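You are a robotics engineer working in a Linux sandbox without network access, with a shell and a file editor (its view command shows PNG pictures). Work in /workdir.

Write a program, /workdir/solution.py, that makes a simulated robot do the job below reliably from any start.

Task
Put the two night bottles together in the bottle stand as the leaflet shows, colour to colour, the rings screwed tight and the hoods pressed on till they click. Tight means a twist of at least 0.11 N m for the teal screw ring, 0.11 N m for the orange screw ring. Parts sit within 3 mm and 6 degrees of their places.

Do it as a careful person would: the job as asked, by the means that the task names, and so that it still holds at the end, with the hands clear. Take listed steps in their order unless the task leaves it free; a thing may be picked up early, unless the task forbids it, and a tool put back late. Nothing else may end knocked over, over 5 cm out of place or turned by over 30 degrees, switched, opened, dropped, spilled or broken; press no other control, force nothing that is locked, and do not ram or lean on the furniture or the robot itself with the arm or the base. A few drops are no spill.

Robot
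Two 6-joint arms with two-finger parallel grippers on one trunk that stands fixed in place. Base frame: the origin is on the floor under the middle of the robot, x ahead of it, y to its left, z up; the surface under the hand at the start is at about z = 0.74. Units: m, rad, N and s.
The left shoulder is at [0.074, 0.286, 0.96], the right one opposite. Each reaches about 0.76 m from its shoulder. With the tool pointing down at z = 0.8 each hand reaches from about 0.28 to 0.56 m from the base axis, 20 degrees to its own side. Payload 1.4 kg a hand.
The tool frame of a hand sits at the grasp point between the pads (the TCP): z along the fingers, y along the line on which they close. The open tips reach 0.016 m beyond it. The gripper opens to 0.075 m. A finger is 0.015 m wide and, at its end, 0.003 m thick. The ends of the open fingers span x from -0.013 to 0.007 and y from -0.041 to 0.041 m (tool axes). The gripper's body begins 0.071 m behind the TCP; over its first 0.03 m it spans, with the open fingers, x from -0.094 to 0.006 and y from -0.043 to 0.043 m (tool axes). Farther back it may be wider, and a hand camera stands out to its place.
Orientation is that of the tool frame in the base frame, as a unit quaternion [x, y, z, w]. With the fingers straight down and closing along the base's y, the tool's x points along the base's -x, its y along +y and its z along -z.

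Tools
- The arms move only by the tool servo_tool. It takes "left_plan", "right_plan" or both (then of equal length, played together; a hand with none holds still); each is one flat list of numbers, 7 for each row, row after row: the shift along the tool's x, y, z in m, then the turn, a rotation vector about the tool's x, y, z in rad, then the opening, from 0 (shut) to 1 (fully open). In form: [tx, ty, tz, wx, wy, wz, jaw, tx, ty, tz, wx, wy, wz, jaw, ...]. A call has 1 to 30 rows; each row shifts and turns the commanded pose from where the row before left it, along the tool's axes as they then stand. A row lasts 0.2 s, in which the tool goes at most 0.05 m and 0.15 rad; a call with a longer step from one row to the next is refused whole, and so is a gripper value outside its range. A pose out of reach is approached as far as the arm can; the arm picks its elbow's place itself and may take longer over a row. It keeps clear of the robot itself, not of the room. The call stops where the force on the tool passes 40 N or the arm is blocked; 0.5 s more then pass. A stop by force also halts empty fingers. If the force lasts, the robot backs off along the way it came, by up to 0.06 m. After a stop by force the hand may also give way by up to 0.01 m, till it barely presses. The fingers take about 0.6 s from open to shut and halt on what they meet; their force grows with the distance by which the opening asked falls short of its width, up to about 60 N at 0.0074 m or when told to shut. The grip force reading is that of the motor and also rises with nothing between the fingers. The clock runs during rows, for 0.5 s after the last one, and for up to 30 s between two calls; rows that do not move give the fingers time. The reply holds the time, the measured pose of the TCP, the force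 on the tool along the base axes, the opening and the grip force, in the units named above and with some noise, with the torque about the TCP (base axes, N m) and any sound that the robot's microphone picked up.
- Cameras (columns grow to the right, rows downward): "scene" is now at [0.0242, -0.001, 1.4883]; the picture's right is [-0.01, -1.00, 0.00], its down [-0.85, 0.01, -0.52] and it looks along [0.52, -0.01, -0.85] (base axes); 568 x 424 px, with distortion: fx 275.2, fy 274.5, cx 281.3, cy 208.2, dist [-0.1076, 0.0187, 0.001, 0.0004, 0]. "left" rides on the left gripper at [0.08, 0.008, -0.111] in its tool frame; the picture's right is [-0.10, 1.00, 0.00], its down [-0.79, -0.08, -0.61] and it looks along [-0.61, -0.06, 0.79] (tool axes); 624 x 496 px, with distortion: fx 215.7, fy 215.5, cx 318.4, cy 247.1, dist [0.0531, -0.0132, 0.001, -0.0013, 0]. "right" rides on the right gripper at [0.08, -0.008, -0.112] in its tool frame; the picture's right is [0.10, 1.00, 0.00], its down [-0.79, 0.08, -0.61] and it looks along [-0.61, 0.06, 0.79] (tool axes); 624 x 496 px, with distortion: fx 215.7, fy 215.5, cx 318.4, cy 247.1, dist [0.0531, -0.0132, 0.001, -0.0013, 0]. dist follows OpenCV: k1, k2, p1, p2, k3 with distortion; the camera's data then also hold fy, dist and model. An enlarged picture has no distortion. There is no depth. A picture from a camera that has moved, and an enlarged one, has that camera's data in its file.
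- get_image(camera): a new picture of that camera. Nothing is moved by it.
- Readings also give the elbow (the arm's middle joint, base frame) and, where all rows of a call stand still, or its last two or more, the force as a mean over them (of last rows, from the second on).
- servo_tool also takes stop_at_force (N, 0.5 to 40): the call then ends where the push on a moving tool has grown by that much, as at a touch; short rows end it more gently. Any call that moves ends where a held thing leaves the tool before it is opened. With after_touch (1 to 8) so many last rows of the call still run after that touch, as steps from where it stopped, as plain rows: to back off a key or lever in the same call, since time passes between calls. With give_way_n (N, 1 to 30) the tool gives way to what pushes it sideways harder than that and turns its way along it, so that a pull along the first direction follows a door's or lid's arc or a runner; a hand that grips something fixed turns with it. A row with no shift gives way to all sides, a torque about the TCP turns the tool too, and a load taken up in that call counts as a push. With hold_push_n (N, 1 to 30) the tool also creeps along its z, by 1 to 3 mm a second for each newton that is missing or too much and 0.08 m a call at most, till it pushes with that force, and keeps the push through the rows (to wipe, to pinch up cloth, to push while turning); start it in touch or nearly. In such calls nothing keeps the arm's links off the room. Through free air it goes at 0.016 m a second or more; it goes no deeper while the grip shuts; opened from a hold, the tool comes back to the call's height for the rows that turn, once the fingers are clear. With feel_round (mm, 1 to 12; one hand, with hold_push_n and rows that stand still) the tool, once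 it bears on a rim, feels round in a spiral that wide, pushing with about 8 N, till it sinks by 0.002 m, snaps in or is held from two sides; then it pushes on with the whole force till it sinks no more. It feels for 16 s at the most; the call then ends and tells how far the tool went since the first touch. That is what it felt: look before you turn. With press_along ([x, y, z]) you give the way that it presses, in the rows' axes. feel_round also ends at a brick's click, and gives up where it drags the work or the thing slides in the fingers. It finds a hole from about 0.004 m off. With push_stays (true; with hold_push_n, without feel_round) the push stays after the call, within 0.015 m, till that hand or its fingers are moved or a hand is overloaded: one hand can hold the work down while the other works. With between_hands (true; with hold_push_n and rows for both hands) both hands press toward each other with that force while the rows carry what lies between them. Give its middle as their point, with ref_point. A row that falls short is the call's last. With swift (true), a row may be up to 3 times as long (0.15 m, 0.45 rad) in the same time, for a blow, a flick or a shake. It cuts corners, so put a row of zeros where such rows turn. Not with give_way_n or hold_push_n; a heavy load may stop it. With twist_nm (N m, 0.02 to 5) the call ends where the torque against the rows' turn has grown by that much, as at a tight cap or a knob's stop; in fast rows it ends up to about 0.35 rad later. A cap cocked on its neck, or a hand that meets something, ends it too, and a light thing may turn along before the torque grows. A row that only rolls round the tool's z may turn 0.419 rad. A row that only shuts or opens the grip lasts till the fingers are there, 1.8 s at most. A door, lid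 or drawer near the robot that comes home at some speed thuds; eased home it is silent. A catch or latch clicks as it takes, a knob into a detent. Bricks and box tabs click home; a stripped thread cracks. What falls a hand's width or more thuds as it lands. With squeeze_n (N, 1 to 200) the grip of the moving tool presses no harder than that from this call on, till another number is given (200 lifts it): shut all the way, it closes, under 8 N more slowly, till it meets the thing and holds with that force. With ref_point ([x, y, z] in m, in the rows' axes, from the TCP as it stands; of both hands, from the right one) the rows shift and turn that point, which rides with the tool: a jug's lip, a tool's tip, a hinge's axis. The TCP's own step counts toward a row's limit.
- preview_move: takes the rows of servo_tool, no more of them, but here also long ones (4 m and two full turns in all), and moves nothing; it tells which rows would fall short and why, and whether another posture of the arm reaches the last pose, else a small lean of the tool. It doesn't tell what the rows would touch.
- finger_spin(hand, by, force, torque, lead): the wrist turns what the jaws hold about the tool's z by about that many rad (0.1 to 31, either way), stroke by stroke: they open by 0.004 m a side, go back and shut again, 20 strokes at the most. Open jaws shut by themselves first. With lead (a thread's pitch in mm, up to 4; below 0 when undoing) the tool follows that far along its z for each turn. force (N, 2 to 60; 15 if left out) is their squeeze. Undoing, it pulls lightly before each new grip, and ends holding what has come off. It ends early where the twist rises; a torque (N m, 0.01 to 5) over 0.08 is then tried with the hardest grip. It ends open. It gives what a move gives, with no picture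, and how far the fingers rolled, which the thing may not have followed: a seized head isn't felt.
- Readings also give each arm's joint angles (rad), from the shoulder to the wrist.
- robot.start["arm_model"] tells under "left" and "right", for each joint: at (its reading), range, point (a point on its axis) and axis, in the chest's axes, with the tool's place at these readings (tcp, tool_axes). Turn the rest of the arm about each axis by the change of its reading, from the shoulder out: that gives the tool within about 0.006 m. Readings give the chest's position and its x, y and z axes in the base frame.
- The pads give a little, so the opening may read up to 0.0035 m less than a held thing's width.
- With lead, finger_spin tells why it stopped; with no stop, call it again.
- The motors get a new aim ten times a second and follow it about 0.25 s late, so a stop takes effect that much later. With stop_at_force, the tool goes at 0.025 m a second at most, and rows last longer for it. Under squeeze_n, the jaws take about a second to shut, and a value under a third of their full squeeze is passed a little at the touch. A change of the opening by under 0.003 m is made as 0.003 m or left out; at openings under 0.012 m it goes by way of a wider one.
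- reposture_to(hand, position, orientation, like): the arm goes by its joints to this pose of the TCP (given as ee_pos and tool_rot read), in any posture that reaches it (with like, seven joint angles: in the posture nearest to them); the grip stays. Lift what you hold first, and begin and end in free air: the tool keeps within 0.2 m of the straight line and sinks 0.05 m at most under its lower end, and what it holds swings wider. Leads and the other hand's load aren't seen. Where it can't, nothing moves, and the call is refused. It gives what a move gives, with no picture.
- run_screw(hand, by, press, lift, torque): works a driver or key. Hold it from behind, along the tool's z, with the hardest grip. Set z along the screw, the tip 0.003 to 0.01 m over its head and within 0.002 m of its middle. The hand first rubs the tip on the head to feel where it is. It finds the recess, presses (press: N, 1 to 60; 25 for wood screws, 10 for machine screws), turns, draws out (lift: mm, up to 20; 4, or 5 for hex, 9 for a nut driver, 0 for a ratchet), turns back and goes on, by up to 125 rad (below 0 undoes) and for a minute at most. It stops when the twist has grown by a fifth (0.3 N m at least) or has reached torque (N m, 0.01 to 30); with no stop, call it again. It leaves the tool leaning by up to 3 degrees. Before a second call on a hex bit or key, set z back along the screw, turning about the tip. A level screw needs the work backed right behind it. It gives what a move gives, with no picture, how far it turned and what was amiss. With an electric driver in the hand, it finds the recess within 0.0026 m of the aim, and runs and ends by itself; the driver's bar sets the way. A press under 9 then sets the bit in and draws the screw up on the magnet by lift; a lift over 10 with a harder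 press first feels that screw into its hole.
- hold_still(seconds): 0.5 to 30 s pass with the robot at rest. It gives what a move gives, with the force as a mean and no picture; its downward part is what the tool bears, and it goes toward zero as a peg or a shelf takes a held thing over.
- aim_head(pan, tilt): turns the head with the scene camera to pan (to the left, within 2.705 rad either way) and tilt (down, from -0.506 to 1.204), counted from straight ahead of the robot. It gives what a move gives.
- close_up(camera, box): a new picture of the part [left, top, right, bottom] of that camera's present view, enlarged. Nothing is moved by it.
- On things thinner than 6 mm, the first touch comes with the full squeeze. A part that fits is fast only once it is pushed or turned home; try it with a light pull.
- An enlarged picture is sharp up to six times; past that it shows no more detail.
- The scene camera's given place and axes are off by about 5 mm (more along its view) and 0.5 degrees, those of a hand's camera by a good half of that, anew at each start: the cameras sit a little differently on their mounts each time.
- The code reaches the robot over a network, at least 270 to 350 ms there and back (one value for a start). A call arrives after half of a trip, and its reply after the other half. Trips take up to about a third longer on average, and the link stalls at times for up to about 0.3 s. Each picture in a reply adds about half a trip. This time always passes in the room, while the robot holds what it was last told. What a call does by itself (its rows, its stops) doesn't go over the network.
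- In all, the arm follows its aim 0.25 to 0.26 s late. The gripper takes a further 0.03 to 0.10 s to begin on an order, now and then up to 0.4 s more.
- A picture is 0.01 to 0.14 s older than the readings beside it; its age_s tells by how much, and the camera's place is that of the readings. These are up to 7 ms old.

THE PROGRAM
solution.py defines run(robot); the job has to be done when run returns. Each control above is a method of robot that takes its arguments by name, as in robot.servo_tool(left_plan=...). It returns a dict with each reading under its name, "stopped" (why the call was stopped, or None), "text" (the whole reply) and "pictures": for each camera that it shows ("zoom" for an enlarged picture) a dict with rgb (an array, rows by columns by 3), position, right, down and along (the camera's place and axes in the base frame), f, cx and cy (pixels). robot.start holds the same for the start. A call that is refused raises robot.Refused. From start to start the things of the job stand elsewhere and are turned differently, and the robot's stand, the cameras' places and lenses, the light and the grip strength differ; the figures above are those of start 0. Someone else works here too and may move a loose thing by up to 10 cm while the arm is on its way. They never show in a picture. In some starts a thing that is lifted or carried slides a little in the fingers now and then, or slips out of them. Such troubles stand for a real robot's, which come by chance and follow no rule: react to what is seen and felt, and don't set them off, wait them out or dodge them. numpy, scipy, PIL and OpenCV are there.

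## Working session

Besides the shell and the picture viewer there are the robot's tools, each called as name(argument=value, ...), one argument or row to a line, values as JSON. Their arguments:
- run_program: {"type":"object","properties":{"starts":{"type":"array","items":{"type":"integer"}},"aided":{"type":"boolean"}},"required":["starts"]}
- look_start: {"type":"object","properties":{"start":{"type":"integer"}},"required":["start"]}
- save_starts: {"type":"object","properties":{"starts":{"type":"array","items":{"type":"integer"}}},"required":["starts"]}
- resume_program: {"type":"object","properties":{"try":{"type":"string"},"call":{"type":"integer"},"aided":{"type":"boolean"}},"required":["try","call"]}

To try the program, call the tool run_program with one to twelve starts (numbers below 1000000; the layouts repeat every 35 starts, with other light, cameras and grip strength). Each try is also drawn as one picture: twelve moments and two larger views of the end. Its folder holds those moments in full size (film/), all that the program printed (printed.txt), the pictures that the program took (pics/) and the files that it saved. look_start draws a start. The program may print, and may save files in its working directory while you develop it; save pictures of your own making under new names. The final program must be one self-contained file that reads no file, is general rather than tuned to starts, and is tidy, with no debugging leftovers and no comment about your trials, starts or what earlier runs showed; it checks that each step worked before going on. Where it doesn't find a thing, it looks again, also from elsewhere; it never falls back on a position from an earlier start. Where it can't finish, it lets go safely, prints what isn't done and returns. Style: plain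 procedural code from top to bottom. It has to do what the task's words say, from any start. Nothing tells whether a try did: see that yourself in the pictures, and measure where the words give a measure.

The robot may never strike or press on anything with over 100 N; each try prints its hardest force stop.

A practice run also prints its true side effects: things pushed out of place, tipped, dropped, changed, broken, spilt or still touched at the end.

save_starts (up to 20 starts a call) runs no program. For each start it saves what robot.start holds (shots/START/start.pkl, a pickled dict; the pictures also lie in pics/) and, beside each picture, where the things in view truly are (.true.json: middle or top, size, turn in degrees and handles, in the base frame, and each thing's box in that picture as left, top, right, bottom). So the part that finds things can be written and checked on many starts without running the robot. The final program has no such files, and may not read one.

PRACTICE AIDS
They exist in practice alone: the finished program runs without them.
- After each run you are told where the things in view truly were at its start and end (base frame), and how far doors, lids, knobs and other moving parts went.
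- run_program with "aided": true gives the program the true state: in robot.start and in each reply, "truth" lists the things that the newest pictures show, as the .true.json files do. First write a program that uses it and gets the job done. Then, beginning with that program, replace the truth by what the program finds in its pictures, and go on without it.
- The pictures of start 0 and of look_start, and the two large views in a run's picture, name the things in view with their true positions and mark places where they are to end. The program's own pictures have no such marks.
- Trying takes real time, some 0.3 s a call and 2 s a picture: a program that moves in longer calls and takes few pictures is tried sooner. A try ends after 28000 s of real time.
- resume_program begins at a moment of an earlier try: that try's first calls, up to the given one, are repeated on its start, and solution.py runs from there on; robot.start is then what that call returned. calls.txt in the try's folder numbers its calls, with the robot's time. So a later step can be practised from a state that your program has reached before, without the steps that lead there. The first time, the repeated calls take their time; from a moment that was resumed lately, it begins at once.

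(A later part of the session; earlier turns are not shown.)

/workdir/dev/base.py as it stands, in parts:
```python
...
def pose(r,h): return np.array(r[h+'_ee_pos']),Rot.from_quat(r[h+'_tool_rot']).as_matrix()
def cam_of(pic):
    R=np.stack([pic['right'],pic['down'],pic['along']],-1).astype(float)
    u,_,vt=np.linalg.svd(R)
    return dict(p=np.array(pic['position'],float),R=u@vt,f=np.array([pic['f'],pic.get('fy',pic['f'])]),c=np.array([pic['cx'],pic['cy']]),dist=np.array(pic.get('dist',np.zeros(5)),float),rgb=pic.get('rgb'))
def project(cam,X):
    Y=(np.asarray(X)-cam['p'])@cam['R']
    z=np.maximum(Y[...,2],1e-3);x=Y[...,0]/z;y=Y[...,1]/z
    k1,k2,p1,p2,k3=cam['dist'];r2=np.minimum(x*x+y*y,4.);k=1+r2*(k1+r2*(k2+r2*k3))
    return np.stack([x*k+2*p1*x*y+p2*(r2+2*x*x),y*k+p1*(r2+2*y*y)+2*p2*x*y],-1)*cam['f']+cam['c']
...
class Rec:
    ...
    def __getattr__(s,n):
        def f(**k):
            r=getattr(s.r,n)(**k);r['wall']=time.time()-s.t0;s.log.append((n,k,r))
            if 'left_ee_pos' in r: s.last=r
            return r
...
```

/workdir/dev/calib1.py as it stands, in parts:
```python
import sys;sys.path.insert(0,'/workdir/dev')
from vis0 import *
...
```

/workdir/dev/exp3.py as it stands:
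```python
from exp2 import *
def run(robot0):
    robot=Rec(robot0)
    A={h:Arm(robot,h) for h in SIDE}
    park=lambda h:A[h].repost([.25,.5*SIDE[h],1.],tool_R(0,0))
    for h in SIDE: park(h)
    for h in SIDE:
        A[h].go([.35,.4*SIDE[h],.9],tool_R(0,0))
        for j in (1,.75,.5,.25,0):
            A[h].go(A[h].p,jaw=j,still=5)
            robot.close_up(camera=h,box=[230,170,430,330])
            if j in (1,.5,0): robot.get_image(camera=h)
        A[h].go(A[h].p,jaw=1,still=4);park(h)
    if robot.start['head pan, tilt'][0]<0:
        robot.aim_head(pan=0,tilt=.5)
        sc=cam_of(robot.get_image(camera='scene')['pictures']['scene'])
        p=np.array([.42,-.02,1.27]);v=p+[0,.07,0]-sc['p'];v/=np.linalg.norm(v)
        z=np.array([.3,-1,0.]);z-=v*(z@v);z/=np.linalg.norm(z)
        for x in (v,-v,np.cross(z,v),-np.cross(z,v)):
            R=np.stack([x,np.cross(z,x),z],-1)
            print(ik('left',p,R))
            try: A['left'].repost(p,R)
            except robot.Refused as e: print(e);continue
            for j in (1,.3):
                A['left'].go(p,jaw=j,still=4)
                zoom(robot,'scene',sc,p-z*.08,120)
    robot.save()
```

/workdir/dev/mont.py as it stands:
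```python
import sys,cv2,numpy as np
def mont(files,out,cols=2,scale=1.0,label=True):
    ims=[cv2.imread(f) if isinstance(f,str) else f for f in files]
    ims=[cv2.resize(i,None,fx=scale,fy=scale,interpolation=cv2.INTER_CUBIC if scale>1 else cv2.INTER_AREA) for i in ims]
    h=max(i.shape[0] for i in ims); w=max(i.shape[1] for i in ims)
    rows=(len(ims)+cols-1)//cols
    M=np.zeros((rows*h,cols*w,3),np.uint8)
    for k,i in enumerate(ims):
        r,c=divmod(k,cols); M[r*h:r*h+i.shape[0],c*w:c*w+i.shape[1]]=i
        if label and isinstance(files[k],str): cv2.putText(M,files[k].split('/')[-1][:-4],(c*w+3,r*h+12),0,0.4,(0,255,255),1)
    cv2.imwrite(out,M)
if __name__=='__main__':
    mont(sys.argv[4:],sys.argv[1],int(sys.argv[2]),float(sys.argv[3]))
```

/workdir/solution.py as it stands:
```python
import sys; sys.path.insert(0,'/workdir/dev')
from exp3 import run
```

```bash
cd /workdir; ls runs; P=runs/007_start0/pics; ls $P | grep png | tr '\n' ' '; for s in 0 1 2 4 5 6; do ls -l --time-style=full-iso runs/007_start$s/{solution.py,log.pkl}; done
```

```text
002_start1
004_start0
005_start0
006_start0
006_start33
007_start0
007_start1
007_start2
007_start4
007_start5
007_start6
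000_left.png 000_right.png 000_scene.png 006_zoom.png 007_left.png 010_zoom.png 012_zoom.png 013_left.png 016_zoom.png 018_zoom.png 019_left.png 026_zoom.png 027_right.png 029_zoom.png 032_zoom.png 033_right.png 035_zoom.png 038_zoom.png 039_right.png 044_scene.png 047_zoom.png 050_zoom.png 056_zoom.png 058_zoom.png -rw-r--r-- 1 agent agent 21121323 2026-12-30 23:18:00.010746484 +0000 runs/007_start0/log.pkl
-rw-r--r-- 1 agent agent       67 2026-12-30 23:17:09.271806996 +0000 runs/007_start0/solution.py
-rw-r--r-- 1 agent agent 17511188 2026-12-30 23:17:36.214745614 +0000 runs/007_start1/log.pkl
-rw-r--r-- 1 agent agent       67 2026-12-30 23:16:57.086216502 +0000 runs/007_start1/solution.py
-rw-r--r-- 1 agent agent 17511151 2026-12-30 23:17:35.310745581 +0000 runs/007_start2/log.pkl
-rw-r--r-- 1 agent agent       67 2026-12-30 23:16:56.670934207 +0000 runs/007_start2/solution.py
-rw-r--r-- 1 agent agent 17511123 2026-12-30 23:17:45.626745958 +0000 runs/007_start4/log.pkl
-rw-r--r-- 1 agent agent       67 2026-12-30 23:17:09.108107386 +0000 runs/007_start4/solution.py
-rw-r--r-- 1 agent agent 17511248 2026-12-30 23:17:34.454745550 +0000 runs/007_start5/log.pkl
-rw-r--r-- 1 agent agent       67 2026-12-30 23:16:57.737940433 +0000 runs/007_start5/solution.py
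-rw-r--r-- 1 agent agent 17511164 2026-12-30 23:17:34.166745539 +0000 runs/007_start6/log.pkl
-rw-r--r-- 1 agent agent       67 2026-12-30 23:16:57.326956768 +0000 runs/007_start6/solution.py
```

```bash
cd /workdir; P=runs/007_start0/pics; python3 dev/mont.py v/a.png 3 1 $P/047_zoom.png $P/050_zoom.png $P/056_zoom.png $P/058_zoom.png $P/006_zoom.png $P/018_zoom.png; python3 - <<'EOF'
import cv2,numpy as np
a=cv2.imread('v/a.png');cv2.imwrite('v/a.png',(255*(a/255)**.6).astype(np.uint8))
EOF
```

```text
(no output)
```

View /workdir/v/a.png

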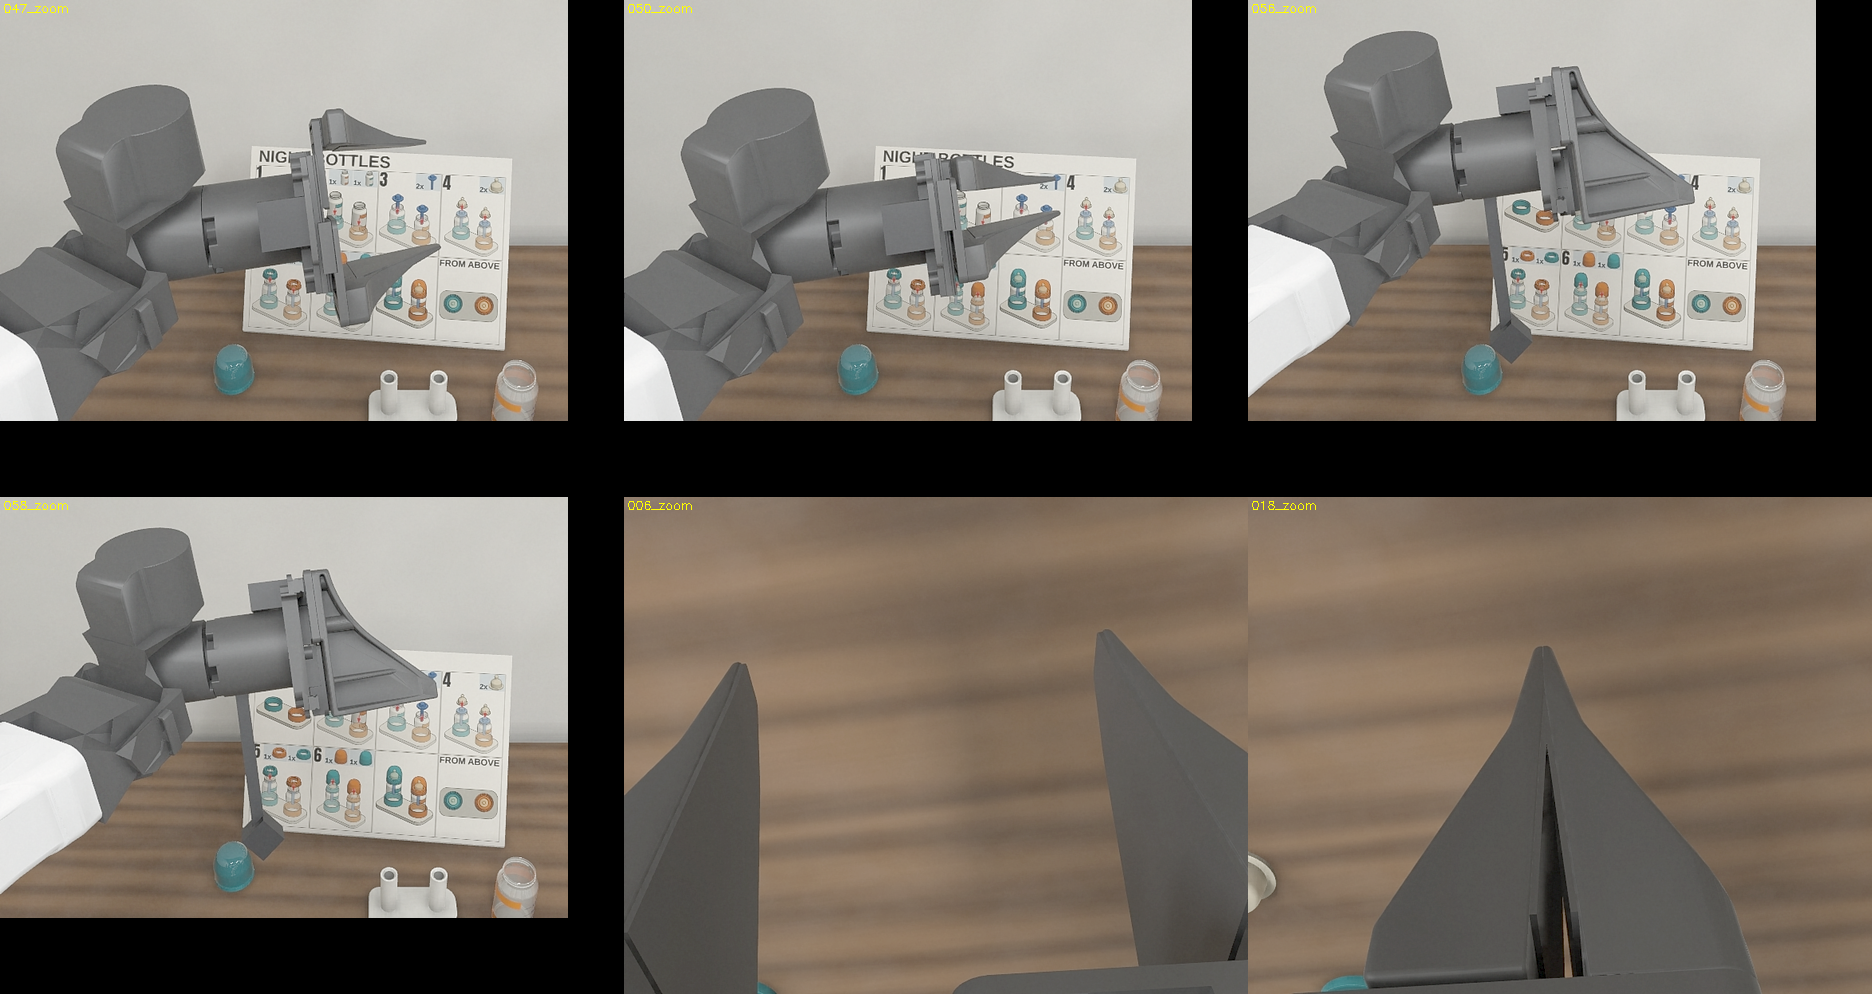

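```bash
cd /workdir; cat > dev/grip1.py <<'EOF'
import sys;sys.path.insert(0,'/workdir/dev')
from vis0 import *
from mont import mont
L=pickle.load(open('runs/007_start0/log.pkl','rb'));ims=[]
Z=[]
for n,k,r in L:
    if 'left_ee_pos' in r: last=r
    if n=='close_up' and k['camera']=='scene': Z.append((cam_of(r['pictures']['zoom']),pose(last,'left'),last['left_opening']))
for (cam,(p,R),o),ax,off in ((Z[0],1,[0,0,0]),(Z[2],0,[0,-.04,0])):
    s=1.7
    im=cv2.resize((255*(cam['rgb'][...,::-1]/255)**.6).astype(np.uint8),None,fx=s,fy=s,interpolation=cv2.INTER_CUBIC)
    print(o,(cam['p']-p)@R)
    def P(a,z):
        X=np.array(off,float);X[ax]=a;X[2]=z;return tuple(int(v) for v in project(cam,p+R@X)*s)
    for a in np.arange(-.1,.11,.02): cv2.line(im,P(a,-.2),P(a,.02),(0,0,255) if abs(a)<1e-6 else (0,255,0),1);cv2.putText(im,'%d'%round(a*1000),P(a,.022),0,.45,(255,0,0),1)
    for z in np.arange(-.2,.03,.02): cv2.line(im,P(-.1,z),P(.1,z),(0,0,255) if abs(z)<1e-6 else (0,255,0),1);cv2.putText(im,'%d'%round(z*1000),P(-.1,z),0,.45,(255,0,0),1)
    ims.append(im)
mont(ims,'v/a.png',2)
EOF
python3 dev/grip1.py
```

```text
0.0745 [-0.4522  0.006  -0.0729]
0.075 [-0.0148 -0.45   -0.0692]
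```

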